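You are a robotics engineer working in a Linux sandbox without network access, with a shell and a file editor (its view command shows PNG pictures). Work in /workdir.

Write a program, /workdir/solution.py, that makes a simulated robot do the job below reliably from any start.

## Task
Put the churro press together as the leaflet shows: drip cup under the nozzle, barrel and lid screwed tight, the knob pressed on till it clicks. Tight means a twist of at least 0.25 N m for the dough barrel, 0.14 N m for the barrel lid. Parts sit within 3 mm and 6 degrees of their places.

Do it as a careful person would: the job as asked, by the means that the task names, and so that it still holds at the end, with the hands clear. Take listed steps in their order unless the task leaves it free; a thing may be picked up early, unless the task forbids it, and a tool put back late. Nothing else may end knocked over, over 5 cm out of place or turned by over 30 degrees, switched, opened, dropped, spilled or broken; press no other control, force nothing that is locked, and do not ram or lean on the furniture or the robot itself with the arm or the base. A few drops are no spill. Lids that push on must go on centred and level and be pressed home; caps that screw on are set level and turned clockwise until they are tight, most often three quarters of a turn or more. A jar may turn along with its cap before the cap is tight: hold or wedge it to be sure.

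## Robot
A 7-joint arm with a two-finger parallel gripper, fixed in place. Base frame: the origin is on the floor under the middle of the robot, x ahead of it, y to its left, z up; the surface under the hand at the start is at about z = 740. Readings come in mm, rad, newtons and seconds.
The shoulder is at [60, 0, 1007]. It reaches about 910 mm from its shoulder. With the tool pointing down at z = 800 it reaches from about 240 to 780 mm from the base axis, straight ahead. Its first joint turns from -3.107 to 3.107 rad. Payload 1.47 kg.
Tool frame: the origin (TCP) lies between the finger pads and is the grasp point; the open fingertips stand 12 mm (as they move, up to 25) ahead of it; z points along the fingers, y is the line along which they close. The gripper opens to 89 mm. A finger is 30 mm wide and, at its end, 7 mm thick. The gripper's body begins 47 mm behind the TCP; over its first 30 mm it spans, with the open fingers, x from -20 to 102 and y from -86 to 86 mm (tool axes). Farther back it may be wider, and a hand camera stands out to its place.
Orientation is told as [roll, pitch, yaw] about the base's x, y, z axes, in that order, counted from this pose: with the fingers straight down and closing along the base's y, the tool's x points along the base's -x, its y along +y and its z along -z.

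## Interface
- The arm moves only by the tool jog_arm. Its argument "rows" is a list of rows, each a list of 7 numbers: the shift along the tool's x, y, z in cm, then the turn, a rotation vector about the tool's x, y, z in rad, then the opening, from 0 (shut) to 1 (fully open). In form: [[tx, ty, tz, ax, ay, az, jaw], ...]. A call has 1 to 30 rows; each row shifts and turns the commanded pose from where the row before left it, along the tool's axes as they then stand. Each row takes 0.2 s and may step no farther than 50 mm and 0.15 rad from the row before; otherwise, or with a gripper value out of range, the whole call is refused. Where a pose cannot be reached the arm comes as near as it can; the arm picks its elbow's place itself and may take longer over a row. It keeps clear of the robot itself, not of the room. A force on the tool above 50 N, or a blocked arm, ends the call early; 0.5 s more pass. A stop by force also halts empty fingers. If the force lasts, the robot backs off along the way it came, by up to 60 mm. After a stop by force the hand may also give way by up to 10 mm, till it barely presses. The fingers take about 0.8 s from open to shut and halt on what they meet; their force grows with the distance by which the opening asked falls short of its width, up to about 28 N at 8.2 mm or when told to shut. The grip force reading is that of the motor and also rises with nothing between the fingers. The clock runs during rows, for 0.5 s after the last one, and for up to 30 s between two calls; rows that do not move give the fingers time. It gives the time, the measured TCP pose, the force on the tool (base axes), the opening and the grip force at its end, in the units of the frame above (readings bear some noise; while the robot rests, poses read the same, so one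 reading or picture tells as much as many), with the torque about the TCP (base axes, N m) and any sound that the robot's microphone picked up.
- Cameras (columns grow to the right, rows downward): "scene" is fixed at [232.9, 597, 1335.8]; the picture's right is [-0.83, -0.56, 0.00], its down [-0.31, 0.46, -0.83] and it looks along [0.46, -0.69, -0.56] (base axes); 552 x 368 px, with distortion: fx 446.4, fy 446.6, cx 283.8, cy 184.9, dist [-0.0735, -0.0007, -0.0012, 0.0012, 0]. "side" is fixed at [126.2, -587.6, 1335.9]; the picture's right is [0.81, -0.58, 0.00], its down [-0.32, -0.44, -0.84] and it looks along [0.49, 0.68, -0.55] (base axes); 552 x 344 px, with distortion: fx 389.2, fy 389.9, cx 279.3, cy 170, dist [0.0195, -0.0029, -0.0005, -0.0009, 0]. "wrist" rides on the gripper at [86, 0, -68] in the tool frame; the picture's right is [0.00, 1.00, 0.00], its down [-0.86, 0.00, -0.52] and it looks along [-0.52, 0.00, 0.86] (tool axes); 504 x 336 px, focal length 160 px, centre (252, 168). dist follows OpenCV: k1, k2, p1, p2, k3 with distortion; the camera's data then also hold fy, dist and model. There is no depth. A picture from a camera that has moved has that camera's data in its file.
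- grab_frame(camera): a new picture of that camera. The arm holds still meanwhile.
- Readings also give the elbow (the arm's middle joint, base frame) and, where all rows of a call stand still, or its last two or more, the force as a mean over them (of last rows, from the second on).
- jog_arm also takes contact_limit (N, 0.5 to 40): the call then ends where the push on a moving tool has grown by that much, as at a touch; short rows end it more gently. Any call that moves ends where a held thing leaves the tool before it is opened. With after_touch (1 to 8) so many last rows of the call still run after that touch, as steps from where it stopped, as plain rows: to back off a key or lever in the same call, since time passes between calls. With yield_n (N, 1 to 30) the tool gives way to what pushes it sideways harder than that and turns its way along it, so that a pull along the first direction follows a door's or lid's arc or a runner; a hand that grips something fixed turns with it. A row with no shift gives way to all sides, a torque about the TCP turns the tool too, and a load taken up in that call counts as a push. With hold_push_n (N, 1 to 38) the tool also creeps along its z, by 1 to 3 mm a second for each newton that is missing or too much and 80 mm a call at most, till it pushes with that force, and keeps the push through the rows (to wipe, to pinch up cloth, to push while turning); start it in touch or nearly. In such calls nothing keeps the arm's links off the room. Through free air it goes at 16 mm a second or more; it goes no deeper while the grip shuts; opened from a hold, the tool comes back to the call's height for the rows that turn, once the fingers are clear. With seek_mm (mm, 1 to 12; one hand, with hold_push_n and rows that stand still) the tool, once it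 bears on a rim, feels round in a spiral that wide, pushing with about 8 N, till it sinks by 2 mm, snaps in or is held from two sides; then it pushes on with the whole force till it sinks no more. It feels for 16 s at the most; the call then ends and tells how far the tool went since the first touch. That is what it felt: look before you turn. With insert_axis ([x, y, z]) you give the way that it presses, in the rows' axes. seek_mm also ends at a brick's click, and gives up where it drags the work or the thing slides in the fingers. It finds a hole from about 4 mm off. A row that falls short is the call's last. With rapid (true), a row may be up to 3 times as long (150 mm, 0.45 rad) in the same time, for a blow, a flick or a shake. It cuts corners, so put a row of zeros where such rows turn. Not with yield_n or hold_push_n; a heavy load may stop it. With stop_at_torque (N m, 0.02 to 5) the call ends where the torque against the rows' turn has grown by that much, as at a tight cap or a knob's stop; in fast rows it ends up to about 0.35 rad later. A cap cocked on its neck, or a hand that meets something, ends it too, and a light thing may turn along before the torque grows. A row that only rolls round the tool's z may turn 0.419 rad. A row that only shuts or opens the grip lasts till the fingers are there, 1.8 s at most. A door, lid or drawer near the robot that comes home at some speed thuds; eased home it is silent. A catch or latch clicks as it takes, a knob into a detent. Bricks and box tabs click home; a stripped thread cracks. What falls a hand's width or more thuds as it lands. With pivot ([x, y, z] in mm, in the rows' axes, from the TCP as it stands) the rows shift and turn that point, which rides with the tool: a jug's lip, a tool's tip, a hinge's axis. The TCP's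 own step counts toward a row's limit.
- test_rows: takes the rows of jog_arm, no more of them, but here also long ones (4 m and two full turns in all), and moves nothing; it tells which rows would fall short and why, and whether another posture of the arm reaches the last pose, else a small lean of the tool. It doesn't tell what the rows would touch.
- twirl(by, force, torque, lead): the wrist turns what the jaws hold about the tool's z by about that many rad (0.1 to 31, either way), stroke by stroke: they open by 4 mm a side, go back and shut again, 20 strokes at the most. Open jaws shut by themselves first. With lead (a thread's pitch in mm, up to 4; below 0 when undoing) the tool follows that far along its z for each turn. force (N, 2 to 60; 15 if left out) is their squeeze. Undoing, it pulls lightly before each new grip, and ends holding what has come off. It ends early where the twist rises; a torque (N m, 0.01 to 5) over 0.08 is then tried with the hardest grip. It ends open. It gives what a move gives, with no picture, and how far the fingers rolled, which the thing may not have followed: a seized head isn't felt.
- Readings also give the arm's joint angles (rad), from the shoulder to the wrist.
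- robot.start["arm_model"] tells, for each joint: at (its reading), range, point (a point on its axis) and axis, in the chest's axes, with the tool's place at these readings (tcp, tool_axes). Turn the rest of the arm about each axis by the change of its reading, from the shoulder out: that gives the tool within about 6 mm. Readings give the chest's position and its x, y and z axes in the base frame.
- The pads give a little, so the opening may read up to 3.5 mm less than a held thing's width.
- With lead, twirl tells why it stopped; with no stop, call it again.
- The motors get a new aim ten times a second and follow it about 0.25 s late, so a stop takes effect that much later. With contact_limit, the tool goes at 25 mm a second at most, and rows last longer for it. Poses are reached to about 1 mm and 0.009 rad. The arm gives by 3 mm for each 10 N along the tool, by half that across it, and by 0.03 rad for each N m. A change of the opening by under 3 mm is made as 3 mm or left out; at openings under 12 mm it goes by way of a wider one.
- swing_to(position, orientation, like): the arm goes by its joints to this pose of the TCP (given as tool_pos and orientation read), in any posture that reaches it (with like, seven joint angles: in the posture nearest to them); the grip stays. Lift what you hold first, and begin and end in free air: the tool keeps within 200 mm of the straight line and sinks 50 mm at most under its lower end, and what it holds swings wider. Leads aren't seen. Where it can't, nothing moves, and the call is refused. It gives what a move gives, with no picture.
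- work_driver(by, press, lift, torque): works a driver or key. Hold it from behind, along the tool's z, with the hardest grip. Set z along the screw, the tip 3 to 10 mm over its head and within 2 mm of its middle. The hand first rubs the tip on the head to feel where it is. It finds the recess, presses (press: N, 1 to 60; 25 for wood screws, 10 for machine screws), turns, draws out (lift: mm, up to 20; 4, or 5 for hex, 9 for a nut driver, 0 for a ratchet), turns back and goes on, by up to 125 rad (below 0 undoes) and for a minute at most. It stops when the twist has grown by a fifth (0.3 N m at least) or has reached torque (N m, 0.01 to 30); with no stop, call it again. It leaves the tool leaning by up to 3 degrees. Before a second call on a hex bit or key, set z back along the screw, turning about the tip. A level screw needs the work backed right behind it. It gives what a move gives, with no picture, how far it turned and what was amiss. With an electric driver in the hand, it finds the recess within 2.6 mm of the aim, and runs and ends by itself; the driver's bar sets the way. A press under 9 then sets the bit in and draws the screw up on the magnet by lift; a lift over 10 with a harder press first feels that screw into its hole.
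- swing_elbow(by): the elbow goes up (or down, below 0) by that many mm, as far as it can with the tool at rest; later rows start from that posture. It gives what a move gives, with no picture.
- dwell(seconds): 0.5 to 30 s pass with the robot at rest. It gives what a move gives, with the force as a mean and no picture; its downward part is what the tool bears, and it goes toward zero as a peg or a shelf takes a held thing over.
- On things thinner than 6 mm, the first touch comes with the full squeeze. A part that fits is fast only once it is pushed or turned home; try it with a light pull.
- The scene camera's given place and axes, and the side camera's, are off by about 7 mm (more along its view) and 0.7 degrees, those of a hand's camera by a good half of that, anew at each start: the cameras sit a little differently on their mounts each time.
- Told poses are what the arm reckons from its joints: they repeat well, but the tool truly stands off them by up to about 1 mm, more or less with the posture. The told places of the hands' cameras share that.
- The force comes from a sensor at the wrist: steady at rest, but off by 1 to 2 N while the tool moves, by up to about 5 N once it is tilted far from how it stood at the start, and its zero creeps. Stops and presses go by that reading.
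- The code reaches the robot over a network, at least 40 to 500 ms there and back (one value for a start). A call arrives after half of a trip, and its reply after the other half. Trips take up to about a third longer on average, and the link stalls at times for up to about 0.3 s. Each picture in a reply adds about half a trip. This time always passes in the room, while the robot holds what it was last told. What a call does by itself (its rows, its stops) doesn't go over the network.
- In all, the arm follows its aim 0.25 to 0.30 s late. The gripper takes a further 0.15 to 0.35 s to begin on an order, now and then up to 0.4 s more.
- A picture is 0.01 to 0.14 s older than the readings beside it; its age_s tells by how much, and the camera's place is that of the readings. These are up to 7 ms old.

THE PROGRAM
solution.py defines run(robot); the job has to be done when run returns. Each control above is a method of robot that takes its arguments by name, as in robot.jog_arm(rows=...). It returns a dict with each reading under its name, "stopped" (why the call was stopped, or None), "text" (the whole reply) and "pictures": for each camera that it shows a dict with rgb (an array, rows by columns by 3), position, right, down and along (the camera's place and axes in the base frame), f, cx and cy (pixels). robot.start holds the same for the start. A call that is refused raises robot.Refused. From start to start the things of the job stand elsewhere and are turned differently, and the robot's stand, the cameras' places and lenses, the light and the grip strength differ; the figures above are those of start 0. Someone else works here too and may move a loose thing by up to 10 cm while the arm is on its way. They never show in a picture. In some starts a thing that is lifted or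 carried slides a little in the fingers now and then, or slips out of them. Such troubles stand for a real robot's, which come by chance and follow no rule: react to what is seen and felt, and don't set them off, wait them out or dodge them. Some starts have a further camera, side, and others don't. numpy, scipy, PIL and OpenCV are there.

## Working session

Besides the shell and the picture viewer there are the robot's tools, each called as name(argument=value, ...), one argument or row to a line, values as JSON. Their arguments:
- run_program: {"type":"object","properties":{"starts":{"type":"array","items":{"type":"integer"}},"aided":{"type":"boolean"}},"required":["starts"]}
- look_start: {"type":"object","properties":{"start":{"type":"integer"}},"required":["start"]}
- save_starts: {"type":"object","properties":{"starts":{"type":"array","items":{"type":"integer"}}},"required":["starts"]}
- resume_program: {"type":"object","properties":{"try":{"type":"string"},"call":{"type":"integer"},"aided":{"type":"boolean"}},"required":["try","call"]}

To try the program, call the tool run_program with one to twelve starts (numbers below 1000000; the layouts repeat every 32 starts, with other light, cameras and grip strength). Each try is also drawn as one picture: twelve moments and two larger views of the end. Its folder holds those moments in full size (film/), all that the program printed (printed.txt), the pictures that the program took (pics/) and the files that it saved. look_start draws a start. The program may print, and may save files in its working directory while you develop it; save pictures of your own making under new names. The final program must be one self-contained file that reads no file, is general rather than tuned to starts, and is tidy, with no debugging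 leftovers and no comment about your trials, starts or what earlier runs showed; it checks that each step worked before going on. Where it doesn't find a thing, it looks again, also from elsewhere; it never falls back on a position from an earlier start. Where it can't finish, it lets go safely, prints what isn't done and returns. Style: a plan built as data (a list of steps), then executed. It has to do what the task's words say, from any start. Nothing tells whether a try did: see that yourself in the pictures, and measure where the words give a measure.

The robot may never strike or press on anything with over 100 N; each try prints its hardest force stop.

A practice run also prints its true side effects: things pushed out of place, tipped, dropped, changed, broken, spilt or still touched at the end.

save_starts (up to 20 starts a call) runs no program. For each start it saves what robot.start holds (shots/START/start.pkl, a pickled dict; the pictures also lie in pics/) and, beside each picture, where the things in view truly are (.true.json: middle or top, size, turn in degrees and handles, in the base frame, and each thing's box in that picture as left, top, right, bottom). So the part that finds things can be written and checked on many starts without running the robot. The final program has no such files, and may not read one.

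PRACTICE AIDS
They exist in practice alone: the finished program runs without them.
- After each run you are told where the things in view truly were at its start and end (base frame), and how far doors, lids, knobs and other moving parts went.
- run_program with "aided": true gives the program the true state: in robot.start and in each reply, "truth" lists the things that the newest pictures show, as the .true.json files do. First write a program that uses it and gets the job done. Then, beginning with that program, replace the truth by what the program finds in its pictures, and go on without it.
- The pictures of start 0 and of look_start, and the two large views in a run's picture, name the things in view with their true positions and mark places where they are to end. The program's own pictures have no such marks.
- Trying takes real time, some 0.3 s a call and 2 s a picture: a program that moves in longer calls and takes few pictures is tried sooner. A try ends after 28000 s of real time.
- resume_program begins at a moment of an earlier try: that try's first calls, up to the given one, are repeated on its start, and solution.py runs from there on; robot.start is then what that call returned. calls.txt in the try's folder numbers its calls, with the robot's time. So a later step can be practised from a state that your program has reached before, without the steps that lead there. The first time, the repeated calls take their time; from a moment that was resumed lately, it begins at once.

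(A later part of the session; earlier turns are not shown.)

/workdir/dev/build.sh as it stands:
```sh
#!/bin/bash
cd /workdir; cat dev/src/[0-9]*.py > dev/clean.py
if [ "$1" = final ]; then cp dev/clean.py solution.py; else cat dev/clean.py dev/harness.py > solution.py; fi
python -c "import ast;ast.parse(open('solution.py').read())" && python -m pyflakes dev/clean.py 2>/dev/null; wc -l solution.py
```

run_program(
  starts=[606,607,609,612,614,615,616,619,623,626,629,631],
)

```text
start 606: the program ran to its end; ended at 495 s after 241 calls; force stops 0; side effects: none; picture: runs/060_start606/film.png
truly, at the start (base frame, mm): press stand middle [636.0, -30.0, 787.0], turned -90.0 degrees; drip cup middle [570.0, -225.0, 753.0], turned -90.0 degrees; star nozzle middle [572.0, 261.0, 753.0], turned -90.0 degrees; sealing ring middle [571.0, 174.0, 755.0], turned -90.0 degrees; plunger middle [691.0, 171.0, 827.0], turned -90.0 degrees; cross handle middle [660.0, -270.0, 753.0], turned -90.0 degrees; dough barrel middle [692.0, 256.0, 799.0], turned -90.0 degrees; barrel lid middle [570.0, -312.0, 753.0], turned -90.0 degrees; top knob middle [727.0, -270.0, 756.0], turned -90.0 degrees; grey parts tray middle [632.0, 216.0, 746.0], turned -90.0 degrees
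truly, at the end (base frame, mm): press stand middle [635.0, -30.0, 787.0], turned -90.0 degrees; drip cup middle [653.0, -30.0, 763.0], turned -33.0 degrees; star nozzle middle [653.0, -30.0, 809.0], turned -177.0 degrees; sealing ring middle [653.0, -30.0, 821.0], turned 175.0 degrees; plunger middle [653.0, -31.0, 907.0], turned -108.0 degrees; cross handle middle [653.0, -31.0, 973.0], turned -91.0 degrees; dough barrel middle [653.0, -30.0, 879.0], turned -136.0 degrees; barrel lid middle [653.0, -30.0, 933.0], turned -47.0 degrees; top knob middle [653.0, -31.0, 994.0], turned -93.0 degrees; grey parts tray middle [632.0, 216.0, 746.0], turned -90.0 degrees; grey spares tray middle [645.0, -270.0, 746.0], turned -90.0 degrees
calls 241 pics 57 cpu 46

start 607: the program ran to its end; ended at 559 s after 252 calls; force stops 0; side effects: none; picture: runs/060_start607/film.png
truly, at the start (base frame, mm): press stand middle [689.0, -97.0, 787.0], turned -111.0 degrees; drip cup middle [570.0, -275.0, 753.0], turned -90.0 degrees; star nozzle middle [583.0, 202.0, 753.0], turned -89.0 degrees; sealing ring middle [584.0, 115.0, 755.0], turned -89.0 degrees; plunger middle [704.0, 113.0, 827.0], turned -89.0 degrees; cross handle middle [660.0, -320.0, 753.0], turned -90.0 degrees; dough barrel middle [703.0, 198.0, 799.0], turned -89.0 degrees; barrel lid middle [570.0, -362.0, 753.0], turned -90.0 degrees; top knob middle [727.0, -320.0, 756.0], turned -90.0 degrees; grey parts tray middle [644.0, 158.0, 746.0], turned -89.0 degrees
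truly, at the end (base frame, mm): press stand middle [689.0, -97.0, 787.0], turned -111.0 degrees; drip cup middle [705.0, -103.0, 763.0], turned -56.0 degrees; star nozzle middle [706.0, -103.0, 809.0], turned 175.0 degrees; sealing ring middle [706.0, -103.0, 821.0], turned 170.0 degrees; plunger middle [705.0, -103.0, 907.0], turned -108.0 degrees; cross handle middle [705.0, -103.0, 973.0], turned 70.0 degrees; dough barrel middle [706.0, -103.0, 879.0], turned -134.0 degrees; barrel lid middle [706.0, -103.0, 933.0], turned -45.0 degrees; top knob middle [705.0, -103.0, 994.0], turned -89.0 degrees; grey parts tray middle [644.0, 158.0, 746.0], turned -89.0 degrees
calls 252 pics 58 cpu 44

start 609: the program ran to its end; ended at 483 s after 241 calls; force stops 0; side effects: none; picture: runs/060_start609/film.png
truly, at the start (base frame, mm): press stand middle [636.0, -30.0, 787.0], turned -90.0 degrees; drip cup middle [570.0, -225.0, 753.0], turned -90.0 degrees; star nozzle middle [585.0, 255.0, 753.0], turned -90.0 degrees; sealing ring middle [585.0, 168.0, 755.0], turned -90.0 degrees; plunger middle [705.0, 165.0, 827.0], turned -90.0 degrees; cross handle middle [660.0, -270.0, 753.0], turned -90.0 degrees; dough barrel middle [705.0, 250.0, 799.0], turned -90.0 degrees; barrel lid middle [570.0, -312.0, 753.0], turned -90.0 degrees; top knob middle [727.0, -270.0, 756.0], turned -90.0 degrees; grey parts tray middle [645.0, 210.0, 746.0], turned -90.0 degrees
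truly, at the end (base frame, mm): press stand middle [635.0, -30.0, 787.0], turned -90.0 degrees; drip cup middle [653.0, -31.0, 763.0], turned -38.0 degrees; star nozzle middle [653.0, -30.0, 809.0], turned -173.0 degrees; sealing ring middle [653.0, -30.0, 821.0], turned 178.0 degrees; plunger middle [653.0, -30.0, 907.0], turned -107.0 degrees; cross handle middle [653.0, -30.0, 973.0], turned -91.0 degrees; dough barrel middle [653.0, -30.0, 879.0], turned -136.0 degrees; barrel lid middle [653.0, -30.0, 933.0], turned -55.0 degrees; top knob middle [653.0, -30.0, 994.0], turned -94.0 degrees; grey parts tray middle [645.0, 210.0, 746.0], turned -90.0 degrees; grey spares tray middle [645.0, -270.0, 746.0], turned -90.0 degrees
calls 241 pics 57 cpu 46

start 612: the program ran to its end; ended at 681 s after 284 calls; force stops 0; side effects: none; picture: runs/060_start612/film.png
truly, at the start (base frame, mm): press stand middle [638.0, -31.0, 787.0], turned -90.0 degrees; drip cup middle [564.0, -227.0, 753.0], turned -89.0 degrees; star nozzle middle [572.0, 247.0, 753.0], turned -87.0 degrees; sealing ring middle [578.0, 160.0, 755.0], turned -87.0 degrees; plunger middle [698.0, 164.0, 827.0], turned -87.0 degrees; cross handle middle [655.0, -270.0, 753.0], turned -89.0 degrees; dough barrel middle [693.0, 249.0, 799.0], turned -87.0 degrees; barrel lid middle [566.0, -314.0, 753.0], turned -89.0 degrees; top knob middle [722.0, -269.0, 756.0], turned -89.0 degrees; grey parts tray middle [635.0, 206.0, 746.0], turned -87.0 degrees
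truly, at the end (base frame, mm): press stand middle [638.0, -31.0, 787.0], turned -89.0 degrees; drip cup middle [655.0, -31.0, 763.0], turned -122.0 degrees; star nozzle middle [656.0, -30.0, 809.0], turned -149.0 degrees; sealing ring middle [656.0, -31.0, 821.0], turned 177.0 degrees; plunger middle [656.0, -31.0, 907.0], turned -104.0 degrees; cross handle middle [656.0, -31.0, 973.0], turned -90.0 degrees; dough barrel middle [656.0, -31.0, 879.0], turned -129.0 degrees; barrel lid middle [656.0, -31.0, 933.0], turned 7.0 degrees; top knob middle [656.0, -31.0, 994.0], turned -93.0 degrees; grey parts tray middle [635.0, 206.0, 746.0], turned -87.0 degrees; grey spares tray middle [640.0, -271.0, 746.0], turned -89.0 degrees
While trying to put the star nozzle into the collar: the arm was stopped: stopped in row 4: the held thing left the tool; the commanded pose is now the measured one
calls 284 pics 73 cpu 69

start 614: the program ran to its end; ended at 488 s after 229 calls; force stops 0; side effects: none; picture: runs/060_start614/film.png
truly, at the start (base frame, mm): press stand middle [678.0, -54.0, 787.0], turned 14.0 degrees; drip cup middle [572.0, -221.0, 753.0], turned -91.0 degrees; star nozzle middle [588.0, 255.0, 753.0], turned -91.0 degrees; sealing ring middle [587.0, 168.0, 755.0], turned -91.0 degrees; plunger middle [707.0, 163.0, 827.0], turned -91.0 degrees; cross handle middle [661.0, -267.0, 753.0], turned -91.0 degrees; dough barrel middle [708.0, 248.0, 799.0], turned -91.0 degrees; barrel lid middle [571.0, -308.0, 753.0], turned -91.0 degrees; top knob middle [728.0, -268.0, 756.0], turned -91.0 degrees; grey parts tray middle [648.0, 209.0, 746.0], turned -91.0 degrees
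truly, at the end (base frame, mm): press stand middle [678.0, -54.0, 787.0], turned 14.0 degrees; drip cup middle [674.0, -37.0, 763.0], turned -114.0 degrees; star nozzle middle [674.0, -38.0, 809.0], turned -177.0 degrees; sealing ring middle [674.0, -38.0, 821.0], turned 176.0 degrees; plunger middle [674.0, -37.0, 907.0], turned -108.0 degrees; cross handle middle [674.0, -37.0, 973.0], turned 13.0 degrees; dough barrel middle [674.0, -37.0, 879.0], turned -137.0 degrees; barrel lid middle [674.0, -37.0, 933.0], turned -64.0 degrees; top knob middle [674.0, -37.0, 994.0], turned -83.0 degrees; grey parts tray middle [648.0, 209.0, 746.0], turned -91.0 degrees; grey spares tray middle [646.0, -267.0, 746.0], turned -91.0 degrees
calls 229 pics 58 cpu 50

start 615: the program ran to its end; ended at 550 s after 238 calls; force stops 0; side effects: none; picture: runs/060_start615/film.png
truly, at the start (base frame, mm): press stand middle [695.0, 84.0, 787.0], turned -162.0 degrees; drip cup middle [570.0, -125.0, 753.0], turned -90.0 degrees; star nozzle middle [578.0, 357.0, 753.0], turned -89.0 degrees; sealing ring middle [579.0, 270.0, 755.0], turned -89.0 degrees; plunger middle [699.0, 268.0, 827.0], turned -89.0 degrees; cross handle middle [660.0, -170.0, 753.0], turned -90.0 degrees; dough barrel middle [698.0, 353.0, 799.0], turned -89.0 degrees; barrel lid middle [570.0, -212.0, 753.0], turned -90.0 degrees; top knob middle [727.0, -170.0, 756.0], turned -90.0 degrees
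truly, at the end (base frame, mm): press stand middle [695.0, 83.0, 787.0], turned -162.0 degrees; drip cup middle [700.0, 66.0, 763.0], turned 71.0 degrees; star nozzle middle [700.0, 67.0, 809.0], turned -172.0 degrees; sealing ring middle [700.0, 67.0, 821.0], turned -175.0 degrees; plunger middle [701.0, 67.0, 907.0], turned -106.0 degrees; cross handle middle [701.0, 66.0, 973.0], turned 17.0 degrees; dough barrel middle [700.0, 67.0, 879.0], turned -146.0 degrees; barrel lid middle [700.0, 67.0, 933.0], turned -87.0 degrees; top knob middle [701.0, 67.0, 994.0], turned -80.0 degrees; grey spares tray middle [645.0, -170.0, 746.0], turned -90.0 degrees
calls 238 pics 57 cpu 43

start 616: the program ran to its end; ended at 540 s after 239 calls; force stops 0; side effects: none; picture: runs/060_start616/film.png
truly, at the start (base frame, mm): press stand middle [635.0, -80.0, 787.0], turned -90.0 degrees; drip cup middle [570.0, -275.0, 753.0], turned -90.0 degrees; star nozzle middle [585.0, 205.0, 753.0], turned -90.0 degrees; sealing ring middle [585.0, 118.0, 755.0], turned -90.0 degrees; plunger middle [705.0, 115.0, 827.0], turned -90.0 degrees; cross handle middle [660.0, -320.0, 753.0], turned -90.0 degrees; dough barrel middle [705.0, 200.0, 799.0], turned -90.0 degrees; barrel lid middle [570.0, -362.0, 753.0], turned -90.0 degrees; top knob middle [727.0, -320.0, 756.0], turned -90.0 degrees; grey spares tray middle [645.0, -320.0, 746.0], turned -90.0 degrees; grey parts tray middle [645.0, 160.0, 746.0], turned -90.0 degrees
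truly, at the end (base frame, mm): press stand middle [635.0, -80.0, 787.0], turned -90.0 degrees; drip cup middle [653.0, -80.0, 763.0], turned -121.0 degrees; star nozzle middle [653.0, -81.0, 809.0], turned 172.0 degrees; sealing ring middle [654.0, -80.0, 821.0], turned 172.0 degrees; plunger middle [653.0, -80.0, 907.0], turned -108.0 degrees; cross handle middle [653.0, -80.0, 973.0], turned -90.0 degrees; dough barrel middle [653.0, -80.0, 879.0], turned -138.0 degrees; barrel lid middle [653.0, -80.0, 933.0], turned -61.0 degrees; top knob middle [653.0, -80.0, 994.0], turned -95.0 degrees; grey parts tray middle [645.0, 160.0, 746.0], turned -90.0 degrees
calls 239 pics 57 cpu 42

start 619: the program ran to its end; ended at 571 s after 245 calls; force stops 0; side effects: none; picture: runs/060_start619/film.png
truly, at the start (base frame, mm): press stand middle [684.0, -47.0, 787.0], turned -123.0 degrees; drip cup middle [570.0, -225.0, 753.0], turned -90.0 degrees; star nozzle middle [585.0, 255.0, 753.0], turned -90.0 degrees; sealing ring middle [585.0, 168.0, 755.0], turned -90.0 degrees; plunger middle [705.0, 165.0, 827.0], turned -90.0 degrees; cross handle middle [660.0, -270.0, 753.0], turned -90.0 degrees; dough barrel middle [705.0, 250.0, 799.0], turned -90.0 degrees; barrel lid middle [570.0, -312.0, 753.0], turned -90.0 degrees; top knob middle [727.0, -270.0, 756.0], turned -90.0 degrees; grey parts tray middle [645.0, 210.0, 746.0], turned -90.0 degrees
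truly, at the end (base frame, mm): press stand middle [684.0, -47.0, 787.0], turned -123.0 degrees; drip cup middle [699.0, -56.0, 763.0], turned -157.0 degrees; star nozzle middle [699.0, -56.0, 809.0], turned -177.0 degrees; sealing ring middle [698.0, -56.0, 821.0], turned 173.0 degrees; plunger middle [699.0, -56.0, 907.0], turned -109.0 degrees; cross handle middle [699.0, -56.0, 973.0], turned 56.0 degrees; dough barrel middle [699.0, -56.0, 879.0], turned -139.0 degrees; barrel lid middle [699.0, -56.0, 933.0], turned -58.0 degrees; top knob middle [699.0, -56.0, 994.0], turned -95.0 degrees; grey parts tray middle [645.0, 210.0, 746.0], turned -90.0 degrees; grey spares tray middle [645.0, -270.0, 746.0], turned -90.0 degrees
calls 245 pics 57 cpu 44

start 623: the program ran to its end; ended at 628 s after 267 calls; force stops 0; side effects: none; picture: runs/060_start623/film.png
truly, at the start (base frame, mm): press stand middle [635.0, -30.0, 787.0], turned -90.0 degrees; drip cup middle [565.0, -230.0, 753.0], turned -89.0 degrees; star nozzle middle [585.0, 255.0, 753.0], turned -90.0 degrees; sealing ring middle [585.0, 168.0, 755.0], turned -90.0 degrees; plunger middle [705.0, 165.0, 827.0], turned -90.0 degrees; cross handle middle [656.0, -273.0, 753.0], turned -89.0 degrees; dough barrel middle [705.0, 250.0, 799.0], turned -90.0 degrees; barrel lid middle [566.0, -317.0, 753.0], turned -89.0 degrees; top knob middle [723.0, -272.0, 756.0], turned -89.0 degrees; grey spares tray middle [641.0, -274.0, 746.0], turned -89.0 degrees
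truly, at the end (base frame, mm): press stand middle [635.0, -30.0, 787.0], turned -90.0 degrees; drip cup middle [653.0, -31.0, 763.0], turned -37.0 degrees; star nozzle middle [653.0, -30.0, 809.0], turned -172.0 degrees; sealing ring middle [653.0, -30.0, 821.0], turned 176.0 degrees; plunger middle [653.0, -30.0, 907.0], turned -108.0 degrees; cross handle middle [654.0, -31.0, 973.0], turned -91.0 degrees; dough barrel middle [653.0, -30.0, 879.0], turned -136.0 degrees; barrel lid middle [653.0, -30.0, 933.0], turned -55.0 degrees; top knob middle [653.0, -30.0, 994.0], turned -98.0 degrees; grey parts tray middle [645.0, 210.0, 746.0], turned -90.0 degrees; grey spares tray middle [641.0, -274.0, 746.0], turned -89.0 degrees
While trying to lay the sealing ring on the nozzle: the arm was stopped: stopped in row 1: the held thing left the tool; the commanded pose is now the measured one
calls 267 pics 67 cpu 51

start 626: the program ran to its end; ended at 505 s after 239 calls; force stops 0; side effects: none; picture: runs/060_start626/film.png
truly, at the start (base frame, mm): press stand middle [680.0, 80.0, 787.0], turned 66.0 degrees; drip cup middle [570.0, -125.0, 753.0], turned -90.0 degrees; star nozzle middle [574.0, 355.0, 753.0], turned -89.0 degrees; sealing ring middle [575.0, 268.0, 755.0], turned -89.0 degrees; plunger middle [695.0, 267.0, 827.0], turned -89.0 degrees; cross handle middle [660.0, -170.0, 753.0], turned -90.0 degrees; dough barrel middle [694.0, 352.0, 799.0], turned -89.0 degrees; barrel lid middle [570.0, -212.0, 753.0], turned -90.0 degrees; top knob middle [727.0, -170.0, 756.0], turned -90.0 degrees; grey parts tray middle [635.0, 311.0, 746.0], turned -89.0 degrees
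truly, at the end (base frame, mm): press stand middle [680.0, 80.0, 787.0], turned 66.0 degrees; drip cup middle [664.0, 88.0, 763.0], turned -157.0 degrees; star nozzle middle [664.0, 88.0, 809.0], turned -151.0 degrees; sealing ring middle [663.0, 87.0, 821.0], turned -171.0 degrees; plunger middle [664.0, 88.0, 907.0], turned -103.0 degrees; cross handle middle [665.0, 88.0, 973.0], turned 65.0 degrees; dough barrel middle [664.0, 87.0, 879.0], turned -148.0 degrees; barrel lid middle [664.0, 87.0, 933.0], turned -83.0 degrees; top knob middle [664.0, 88.0, 994.0], turned -79.0 degrees; grey spares tray middle [645.0, -170.0, 746.0], turned -90.0 degrees
calls 239 pics 57 cpu 48

start 629: the program ran to its end; ended at 552 s after 272 calls; force stops 0; side effects: none; picture: runs/060_start629/film.png
truly, at the start (base frame, mm): press stand middle [715.0, 61.0, 787.0], turned 96.0 degrees; drip cup middle [570.0, -125.0, 753.0], turned -90.0 degrees; star nozzle middle [583.0, 360.0, 753.0], turned -90.0 degrees; sealing ring middle [583.0, 273.0, 755.0], turned -90.0 degrees; plunger middle [703.0, 270.0, 827.0], turned -90.0 degrees; cross handle middle [660.0, -170.0, 753.0], turned -90.0 degrees; dough barrel middle [703.0, 355.0, 799.0], turned -90.0 degrees; barrel lid middle [570.0, -212.0, 753.0], turned -90.0 degrees; top knob middle [727.0, -170.0, 756.0], turned -90.0 degrees
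truly, at the end (base frame, mm): press stand middle [683.0, 57.0, 787.0], turned 96.0 degrees; drip cup middle [666.0, 55.0, 763.0], turned -76.0 degrees; star nozzle middle [666.0, 56.0, 809.0], turned -155.0 degrees; sealing ring middle [666.0, 56.0, 821.0], turned -175.0 degrees; plunger middle [667.0, 55.0, 907.0], turned -104.0 degrees; cross handle middle [667.0, 55.0, 973.0], turned -84.0 degrees; dough barrel middle [666.0, 55.0, 879.0], turned -147.0 degrees; barrel lid middle [666.0, 55.0, 933.0], turned -81.0 degrees; top knob middle [667.0, 55.0, 994.0], turned -81.0 degrees; grey spares tray middle [645.0, -170.0, 746.0], turned -90.0 degrees
While trying to put the plunger into the barrel: the plunger slid in the fingers
calls 272 pics 66 cpu 53

start 631: the program ran to its end; ended at 573 s after 253 calls; force stops 0; side effects: none; picture: runs/060_start631/film.png
truly, at the start (base frame, mm): press stand middle [712.0, 10.0, 787.0], turned 98.0 degrees; drip cup middle [570.0, -175.0, 753.0], turned -90.0 degrees; star nozzle middle [585.0, 305.0, 753.0], turned -90.0 degrees; sealing ring middle [585.0, 218.0, 755.0], turned -90.0 degrees; plunger middle [705.0, 215.0, 827.0], turned -90.0 degrees; cross handle middle [660.0, -220.0, 753.0], turned -90.0 degrees; dough barrel middle [705.0, 300.0, 799.0], turned -90.0 degrees; barrel lid middle [570.0, -262.0, 753.0], turned -90.0 degrees; top knob middle [727.0, -220.0, 756.0], turned -90.0 degrees; grey spares tray middle [645.0, -220.0, 746.0], turned -90.0 degrees
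truly, at the end (base frame, mm): press stand middle [684.0, 9.0, 787.0], turned 98.0 degrees; drip cup middle [667.0, 7.0, 763.0], turned -26.0 degrees; star nozzle middle [668.0, 7.0, 809.0], turned -175.0 degrees; sealing ring middle [667.0, 6.0, 821.0], turned 180.0 degrees; plunger middle [667.0, 7.0, 907.0], turned -107.0 degrees; cross handle middle [667.0, 6.0, 973.0], turned -81.0 degrees; dough barrel middle [666.0, 7.0, 879.0], turned -71.0 degrees; barrel lid middle [666.0, 7.0, 933.0], turned -43.0 degrees; top knob middle [667.0, 7.0, 994.0], turned -96.0 degrees; grey spares tray middle [645.0, -220.0, 746.0], turned -90.0 degrees; grey parts tray middle [645.0, 260.0, 746.0], turned -90.0 degrees
calls 253 pics 62 cpu 46
```

```bash
cd /workdir; cat dev/res.py; python dev/res.py 060 | cut -c1-220; grep -h "twir" runs/060_start6*/log.txt | sed 's/.*\] F/F/' | cut -c1-260 | head -8
```

```text
# compact verdict from the truth saved with the last pictures of aided runs
import sys,glob,pickle,re,numpy as np
for d in sorted(glob.glob(f'/workdir/runs/{sys.argv[1]}*')):
    log=open(d+'/log.txt').read()
    sb=re.findall(r'SETBACK (.*)',log); sk=len(re.findall('seek_mm',log))
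    weak=[(m[0],float(m[1])) for m in re.findall(r'confirm ([a-z ]+) ok (\d\.\d\d)/',log) if float(m[1])<0.3]
    fails=re.findall(r'(?:confirm|search) ([a-z ]+) FAILED',log)
    print(d.split('/')[-1],'setbacks',sb,'seeks',sk,'fails',fails,'weak',weak,'thud' if 'thud' in log else '','CRASH' if 'Traceback' in log else '')
060_start606 setbacks [] seeks 0 fails ['stand'] weak []  
060_start607 setbacks [] seeks 1 fails [] weak []  
060_start609 setbacks [] seeks 0 fails [] weak []  
060_start612 setbacks ['the arm was stopped: stopped in row 4: the held thing left the tool; the commanded pose is now the measured one'] seeks 0 fails ['star nozzle', 'barrel lid', 'barrel lid'] weak [('top knob', 0.27)
060_start614 setbacks ['there is no room for the hand'] seeks 1 fails [] weak []  
060_start615 setbacks ['there is no room for the hand', 'there is no room for the hand'] seeks 0 fails [] weak []  
060_start616 setbacks [] seeks 0 fails [] weak []  
060_start619 setbacks [] seeks 0 fails [] weak []  
060_start623 setbacks ['the arm was stopped: stopped in row 1: the held thing left the tool; the commanded pose is now the measured one'] seeks 1 fails ['sealing ring'] weak [('top knob', 0.18)]  
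060_start626 setbacks [] seeks 0 fails [] weak []  
060_start629 setbacks ['the plunger slid in the fingers'] seeks 1 fails [] weak []  
060_start631 setbacks [] seeks 0 fails ['plunger'] weak [('plunger', 0.28)]  
F[0.0, 0.66, -0.5] o73.2 g0.1 the twist at the wrist rose to the torque asked for ['fingers rolled: 12.793', 'strokes: 7']
F[0.15, 0.78, -0.32] o72.1 g0.0 the twist at the wrist rose to the torque asked for ['fingers rolled: 12.27', 'strokes: 7']
F[0.13, 0.26, -0.15] o73.2 g0.1 the twist at the wrist rose to the torque asked for ['fingers rolled: 12.671', 'strokes: 7']
F[0.0, 0.46, -0.44] o72.4 g0.0 the twist at the wrist rose to the torque asked for ['fingers rolled: 11.502', 'strokes: 6']
F[-0.33, -0.02, 0.44] o72.9 g0.1 the twist at the wrist rose to the torque asked for ['fingers rolled: 12.671', 'strokes: 7']
F[-0.24, 0.02, 0.36] o72.5 g0.0 the twist at the wrist rose to the torque asked for ['fingers rolled: 12.27', 'strokes: 7']
F[0.23, -0.29, 0.07] o73.2 g0.0 the twist at the wrist rose to the torque asked for ['fingers rolled: 12.689', 'strokes: 7']
F[-0.18, 0.16, 1.03] o71.6 g0.0 the twist at the wrist rose to the torque asked for ['fingers rolled: 12.287', 'strokes: 7']
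```

View /workdir/runs/060_start612/film.png

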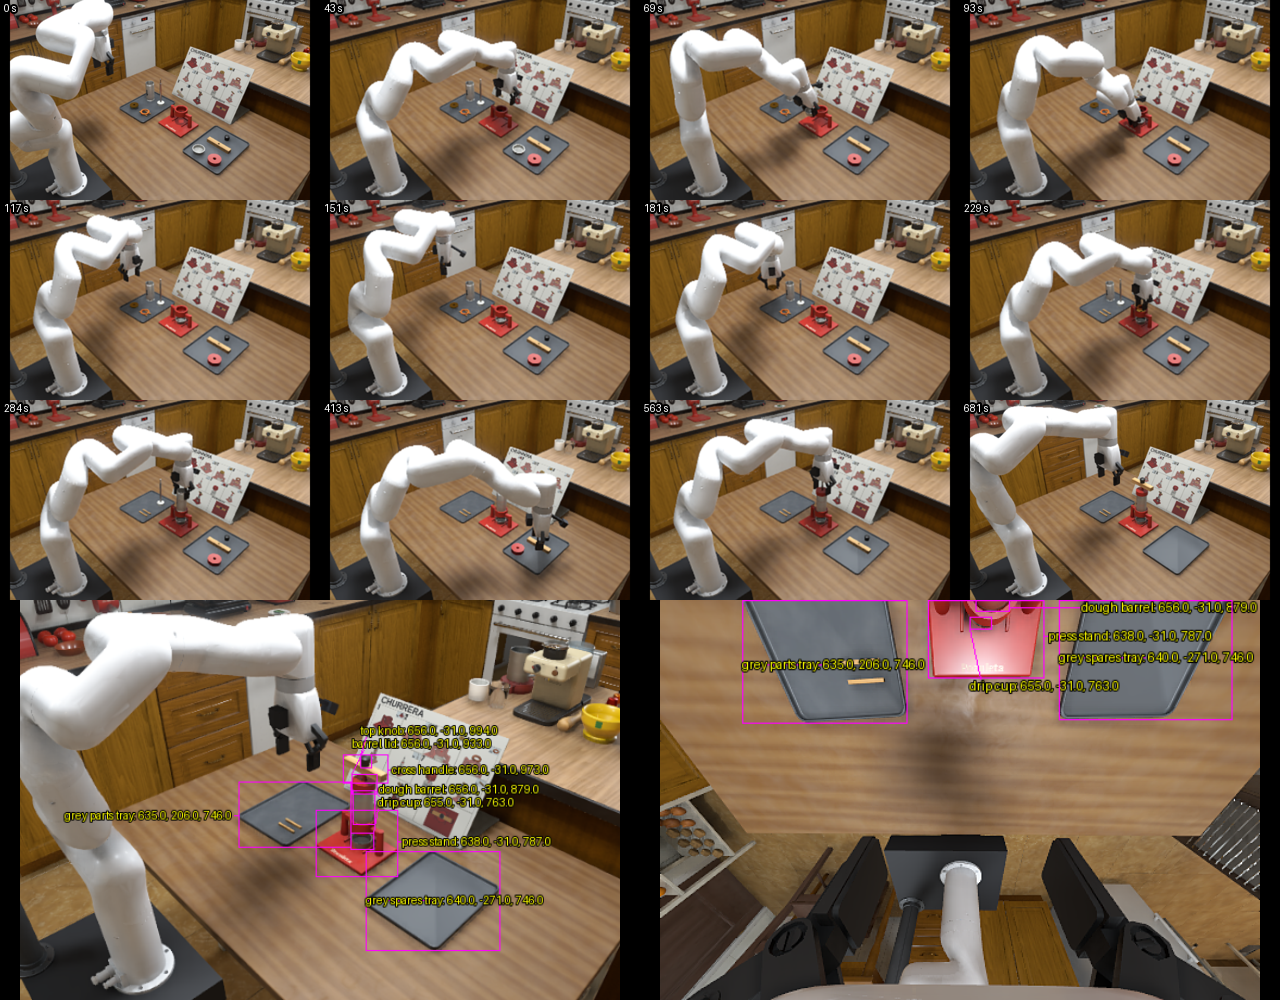

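```bash
cd /workdir; python dev/res.py 060 | grep 612; grep -n -B12 -A25 "barrel lid FAILED" runs/060_start612/log.txt | cut -c1-200 | head -90
```

```text
060_start612 setbacks ['the arm was stopped: stopped in row 4: the held thing left the tool; the commanded pose is now the measured one'] seeks 0 fails ['star nozzle', 'barrel lid', 'barrel lid'] weak [('top knob', 0.27)]  
277-     confirm plunger ok 0.41/0.89 [656.2 -30.7 825.2] y-2.6 tilt0.3 d[ 1.1 -0.6  1.2] 
278-== present barrel lid
279-== pick barrel lid
280-== take barrel lid
281-#172 jog_8  t405.0 [564.9, -313.8, 1032.4] [-0.003, -0.002, 2.59] F[-0.1, -0.4, 0.6] o88.4 g0.0  
282-#173 jog_3  t406.6 [564.7, -312.7, 944.0] [0.002, 0.0, 2.585] F[-0.5, -0.6, 0.0] o72.4 g0.1  
283-#174 PIC 46
284-     confirm barrel lid ok 0.51/0.81 [ 565.5 -314.5  745.6] y-0.0 tilt0.0 d[ 1.  -1.1 -0.1] 
285-     confirm cross handle ok 0.78/0.83 0.38/0.52 0.43/0.58 0.52/0.67 0.56/0.76 0.62/0.83 [ 654.7 -270.1  743.7] y-89.0 tilt0.0 d[ 0.5  0.6 -0.6] 
286-     confirm top knob ok 0.57/0.42 [ 720.5 -269.7  746.6] y-0.0 tilt0.0 d[ 1.  -1.5 -0.3] 
287-#175 jog_5  t410.3 [565.2, -314.4, 800.2] [0.002, 0.0, 2.385] F[0.3, -0.3, 0.1] o72.4 g0.1  
288-#176 PIC 47
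289:     confirm barrel lid FAILED 0.10/0.13 [ 565.5 -314.5  745.6] y-0.0 tilt0.0 d[0. 0. 0.] 
290-#177 jog_7  t413.4 [565.9, -314.5, 871.0] [0.002, 0.002, 2.385] F[-0.2, -0.5, 0.4] o72.4 g0.0  
291-#178 jog_3  t416.2 [565.3, -315.2, 945.0] [-0.007, 0.0, 2.386] F[-0.1, -0.1, 0.6] o72.4 g0.0  
292-#179 PIC 48
293:     confirm barrel lid FAILED 0.07/0.07 [ 565.5 -314.5  745.6] y-0.0 tilt0.0 d[0. 0. 0.] 
294-     confirm cross handle ok 0.72/0.84 0.34/0.51 0.39/0.61 0.49/0.66 0.51/0.72 0.62/0.85 [ 654.5 -270.6  743.8] y-89.1 tilt0.0 d[-0.1 -0.5  0.1] 
295-     confirm top knob ok 0.72/0.39 [ 720.7 -270.2  746.3] y-0.0 tilt0.0 d[ 0.2 -0.4 -0.3] 
296-== find 
297-#180 jog_3  t418.9 [564.9, -315.3, 1030.1] [0.002, 0.002, 2.386] F[-0.1, -0.3, 0.2] o72.4 g0.0  
298-#181 jog_8  t421.4 [570.8, -189.8, 1029.4] [0.004, 0.337, 3.142] F[0.3, -0.2, 0.3] o72.4 g0.0  
299-#182 jog_2  t423.2 [569.9, -189.9, 985.3] [-0.003, 0.342, 3.136] F[-0.4, -0.4, 0.7] o88.4 g0.0  
300-#183 PIC 49
301-#184 jog_2  t425.3 [570.6, -189.5, 1030.5] [-0.003, 0.344, 3.136] F[0.2, -0.3, 0.6] o88.4 g0.0  
302-#185 jog_6  t427.4 [568.6, 0.6, 1029.3] [0.002, 0.335, -3.138] F[0.0, -0.4, 0.7] o88.4 g0.3  
303-#186 jog_2  t428.8 [570.0, -0.2, 985.2] [0.002, 0.34, -3.138] F[0.0, -0.6, 0.3] o88.4 g0.0  
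304-#187 PIC 50
305-#188 jog_2  t430.8 [570.6, -0.3, 1030.6] [0.002, 0.342, -3.138] F[0.3, -0.2, 0.4] o88.4 g0.0  
306-#189 jog_6  t433.1 [570.0, 189.9, 1029.6] [-0.002, 0.341, 3.14] F[0.4, -0.3, 0.3] o88.4 g0.1  
307-#190 jog_2  t434.4 [569.8, 189.8, 984.6] [-0.002, 0.339, 3.14] F[-0.3, -0.4, 0.5] o88.4 g0.0  
308-#191 PIC 51
309-     search barrel lid ok 0.59/0.66 0.13/0.35 0.09/0.40 0.14/0.28 0.12/0.46 [ 564.3 -220.7  745.3] y0.0 tilt0.0  
310-== examine barrel lid
311-#192 jog_2  t439.9 [570.2, 189.8, 1030.4] [-0.002, 0.34, 3.14] F[0.0, -0.6, 0.4] o88.4 g0.0  
312-#193 jog_16  t444.1 [568.0, -195.6, 1030.4] [0.004, 0.0, 1.428] F[0.1, 0.0, 0.9] o88.4 g0.0  
313-#194 jog_6  t446.3 [567.6, -196.5, 847.5] [0.002, 0.002, 1.429] F[0.1, -0.4, 0.1] o88.4 g0.1  
314-#195 PIC 52
315-#196 jog_12  t450.3 [542.9, -210.3, 848.7] [0.003, 0.002, 2.728] F[0.1, -0.1, 0.6] o88.4 g0.0  
316-#197 PIC 53
317-#198 jog_12  t454.3 [548.9, -239.9, 848.6] [-0.004, 0.0, -2.25] F[0.0, -0.1, 1.2] o88.4 g0.0  
318-#199 PIC 54
```

```bash
cd /workdir; grep -n "top knob" runs/060_start623/log.txt | cut -c1-200; echo; grep -n -B6 -A8 "plunger FAILED" runs/060_start631/log.txt | cut -c1-200; grep -n "stand" runs/060_start606/log.txt | head -4 | cut -c1-200
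```

```text
16:     search top knob ok 0.71/0.47 0.69/0.48 0.20/0.47 0.20/0.43 [ 723.8 -272.7  744.8] y-0.0 tilt0.0  
38:     confirm top knob ok 0.42/0.39 [ 721.4 -271.8  744.5] y-0.0 tilt0.0 d[-1.2  0.7 -0.2] 
292:     confirm top knob ok 0.53/0.47 [ 721.8 -272.6  744.2] y0.0 tilt0.0 d[ 0.5 -0.8 -0.3] 
337:     confirm top knob ok 0.53/0.65 [ 722.  -272.2  744. ] y0.0 tilt0.0 d[ 0.1  0.4 -0.2] 
369:== present top knob
370:== pick top knob
371:== take top knob
375:     confirm top knob ok 0.18/0.95 [ 722.2 -274.   744. ] y0.0 tilt0.0 d[ 0.3 -1.8  0. ] 
378:     confirm top knob ok 0.48/0.95 [ 722.6 -273.7  744. ] y-0.0 tilt0.0 d[ 0.3  0.3 -0.1] 
384:     confirm top knob ok 0.47/0.85 0.47/0.85 0.45/0.86 0.07/0.89 0.06/0.90 0.17/0.88 [ 722.4 -273.9  768.6] y0.4 tilt0.3 d[-0.1 -0.2 -0.1] 
389:     confirm top knob ok 0.78/0.67 0.78/0.67 0.77/0.67 0.05/0.76 0.11/0.59 0.40/0.70 [ 633.8  -30.7 1014.8] y-3.2 tilt0.4 d[-0.1 -0.  -0.3] 
396:     confirm top knob ok 0.67/0.70 0.66/0.70 0.66/0.70 0.11/0.75 0.08/0.72 0.38/0.71 [655.1 -31.3 996.4] y-3.0 tilt0.3 d[-0.   0.  -0.2] 
398:== insert top knob
401:     confirm top knob ok 0.54/0.69 0.54/0.69 0.53/0.69 0.08/0.79 0.08/0.65 0.40/0.72 [654.3 -31.3 988.4] y-3.0 tilt0.5 d[-0.1 -0.   0.1] 
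416:== inspect top knob
420:     confirm top knob ok 0.63/0.49 [653.3 -30.9 981.3] y-2.9 tilt0.1 d[-0.6  0.6 -0.7] 

253-#156 jog_1  t350.5 [667.7, 7.8, 964.9] [0.0, 0.003, -3.131] F[-0.7, -0.01, 1.37] o28.1 g0.1  
254-#157 jog_6  t352.6 [666.8, 8.0, 1023.5] [0.0, 0.007, -3.131] F[-0.4, -0.1, -0.1] o28.1 g0.1  
255-== inspect plunger
256-#158 jog_2  t354.5 [631.9, 6.3, 1031.8] [0.0, 0.002, -3.131] F[-0.7, -0.2, 0.4] o88.8 g0.0  
257-#159 PIC 41
258-     confirm press ok 0.43/0.47 [667.    7.5 739.6] y7.8 tilt0.0 d[ 0.1  0.1 -0.4] 
259:     confirm plunger FAILED 0.21/0.79 [666.7   7.8 824. ] y0.5 tilt0.0 d[0. 0. 0.] 
260-#160 jog_12  t358.3 [655.5, -24.7, 1031.3] [0.0, 0.0, -1.925] F[-0.5, -0.5, 0.9] o88.8 g0.1  
261-#161 PIC 42
262-     confirm press ok 0.39/0.57 [668.1   6.6 739.1] y7.7 tilt0.0 d[ 1.2 -0.9 -0.9] 
263-     confirm plunger ok 0.28/0.89 0.28/0.88 0.21/0.66 0.23/0.56 0.22/0.51 0.20/0.46 [668.6   7.  824.3] y0.5 tilt0.3 d[ 1.9 -0.8  0.3] 
264-== present barrel lid
265-== pick barrel lid
266-== take barrel lid
267-#162 jog_17  t365.1 [569.8, -260.6, 1031.7] [-0.004, -0.002, 2.464] F[-0.4, 0.0, 0.1] o88.8 g0.0  
9:     search stand FAILED 0.23/0.65 0.44/0.67 0.26/0.13 0.27/0.17 0.13/0.33 0.11/0.40
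18:     search stand ok 0.23/0.65 0.44/0.67 0.13/0.33 0.11/0.40 0.19/0.08 0.09/0.51 [652.5 -30.2 740.2] y-179.7 tilt0.0  
```

```bash
cd /workdir; diff -r dev/src dev/src_060 && echo same; dev/build.sh final; cp solution.py dev/final_061.py; md5sum solution.py; awk 'length>120' solution.py | wc -l; grep -n -i -E "open\(|pickle|truth|trial|start [0-9]|debug|TODO|runs/" solution.py; grep -n "print(" solution.py; grep -n "#" solution.py | grep -v "^[0-9]*:# ---" | cut -c1-170
```

```text
same
1891 solution.py
94d1e3e8440108ace6889d0b7947253a  solution.py
0
1878:            print(f"While trying to {step.what}: {trouble}")
1886:            print("Not done: " + "; ".join(left.what for left in PLAN[number:]))
1891:        print(f"While taking the hand away: {trouble}")
273:# Middle and spread of each colour in (red - green) / sum, (green - blue) / sum and log brightness.
286:    period: float = 0.0      # the turn after which it looks the same again; 0 for round things
287:    rest: float = 4.0        # height of its underside over the table, as it is laid out
288:    shiny: bool = False      # glare may take its colour away
289:    faint: bool = False      # its outline is too faint between the fingers to tell its distance
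290:    axis: tuple = None       # the way that it is long, if it is
291:    falls: tuple = ()        # the turns from upright, as rotation vectors, with which it may come to rest after a fall
305:# The stand's origin lies under its collar; its x axis points to the front, where the cup goes in.
408:PLAIN, SURE, LIKELY = 0.45, 0.22, 0.17    # levels of Sight.merit
409:# How a thing may be off its supposed pose, as rows for Sight.fit.
433:    PALM = (30, 0, -47)     # the gripper's body fills the picture below this point of the tool frame
441:        self.earlier = None     # a view of the bare background from the same place
476:        self.mount = Frame.upright((0, 0, 0))     # where the camera truly sits, in its told frame
477:        self.gains = np.ones(3)                   # what evens out its colour cast and brightness
712:WRIST = np.array([0.0, 0.0, -247.0])    # in the tool frame
714:WRIST_ROOM = 145.0      # how high the wrist has to stay over the table, as its housing may hang down
715:ELBOW_UP = [0, 0, 0, 1.6, 0, 1.6, 0]    # joint angles
716:WIDE = 88.7     # the gripper's full opening
717:GIVE = 0.29     # mm that the arm gives, at the least, for each newton along the tool
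786:        self.clicked = False    # whether a click was heard since this was last cleared
906:    width: float            # where it is gripped
907:    hold: float             # height of the fingertips over its underside
908:    waist: float            # height over its underside at which it is gripped when it has fallen over
909:    home: float             # height of its underside over the table, in the finished press
910:    entry: float            # the same, where it begins to meet what it goes into or over
911:    guide: str = "stand"    # the thing that it is lined up with
912:    play: float = 2.0       # how far short of its place it may be let go
913:    squeeze: float = 0.0    # the opening asked for when gripping
914:    torque: float = 0.0     # N m, for a part that is screwed on
915:    fitted: Shape = None    # how it looks in the press, if some of it is hidden there
935:        self.background = []    # the first views of the table, with the loose things painted out
936:        self.doubted = set()    # the things that may have fallen and were not yet seen from close by
937:        self.barred = []        # the places where such a thing seemed to be, but wasn't
938:        self.measured = False   # whether the stand was measured from close by since it last moved
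939:        self.mounted = []       # the things that were seen in their places on the stand
940:        self.placed = None      # the thing that was put there last, till it is seen in its place
941:        self.held = None        # the thing in the fingers...
942:        self.grip = None        # ...and its pose in the tool frame
943:        self.misread = None     # by how much the pictures show it too high
973:    # ---- keeping clear
1018:            # Things may have been moved, so the empty hand keeps above all of them.
1082:    # ---- looking
1206:            # It lies on two blocks that run across its tray; the fingertips pass outside them.
1327:            # A fallen part is held crosswise, which may hide what shows its colour.
1334:        # One picture tells a change of height better than the height itself, which is known from the pick.
1389:            # The fingers don't open as wide as the handle is long, so from its side it goes by way of its end.
1433:STRAIGHT = 0.04     # the most that a part may be tilted on its way in
1434:# The hand has to lean to get under the collar: the side of the camera, and the leans along the cup's way.
1473:    # ---- lining up and checking
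1632:    # ---- the cup
1744:    # ---- the parts on the press's axis
```

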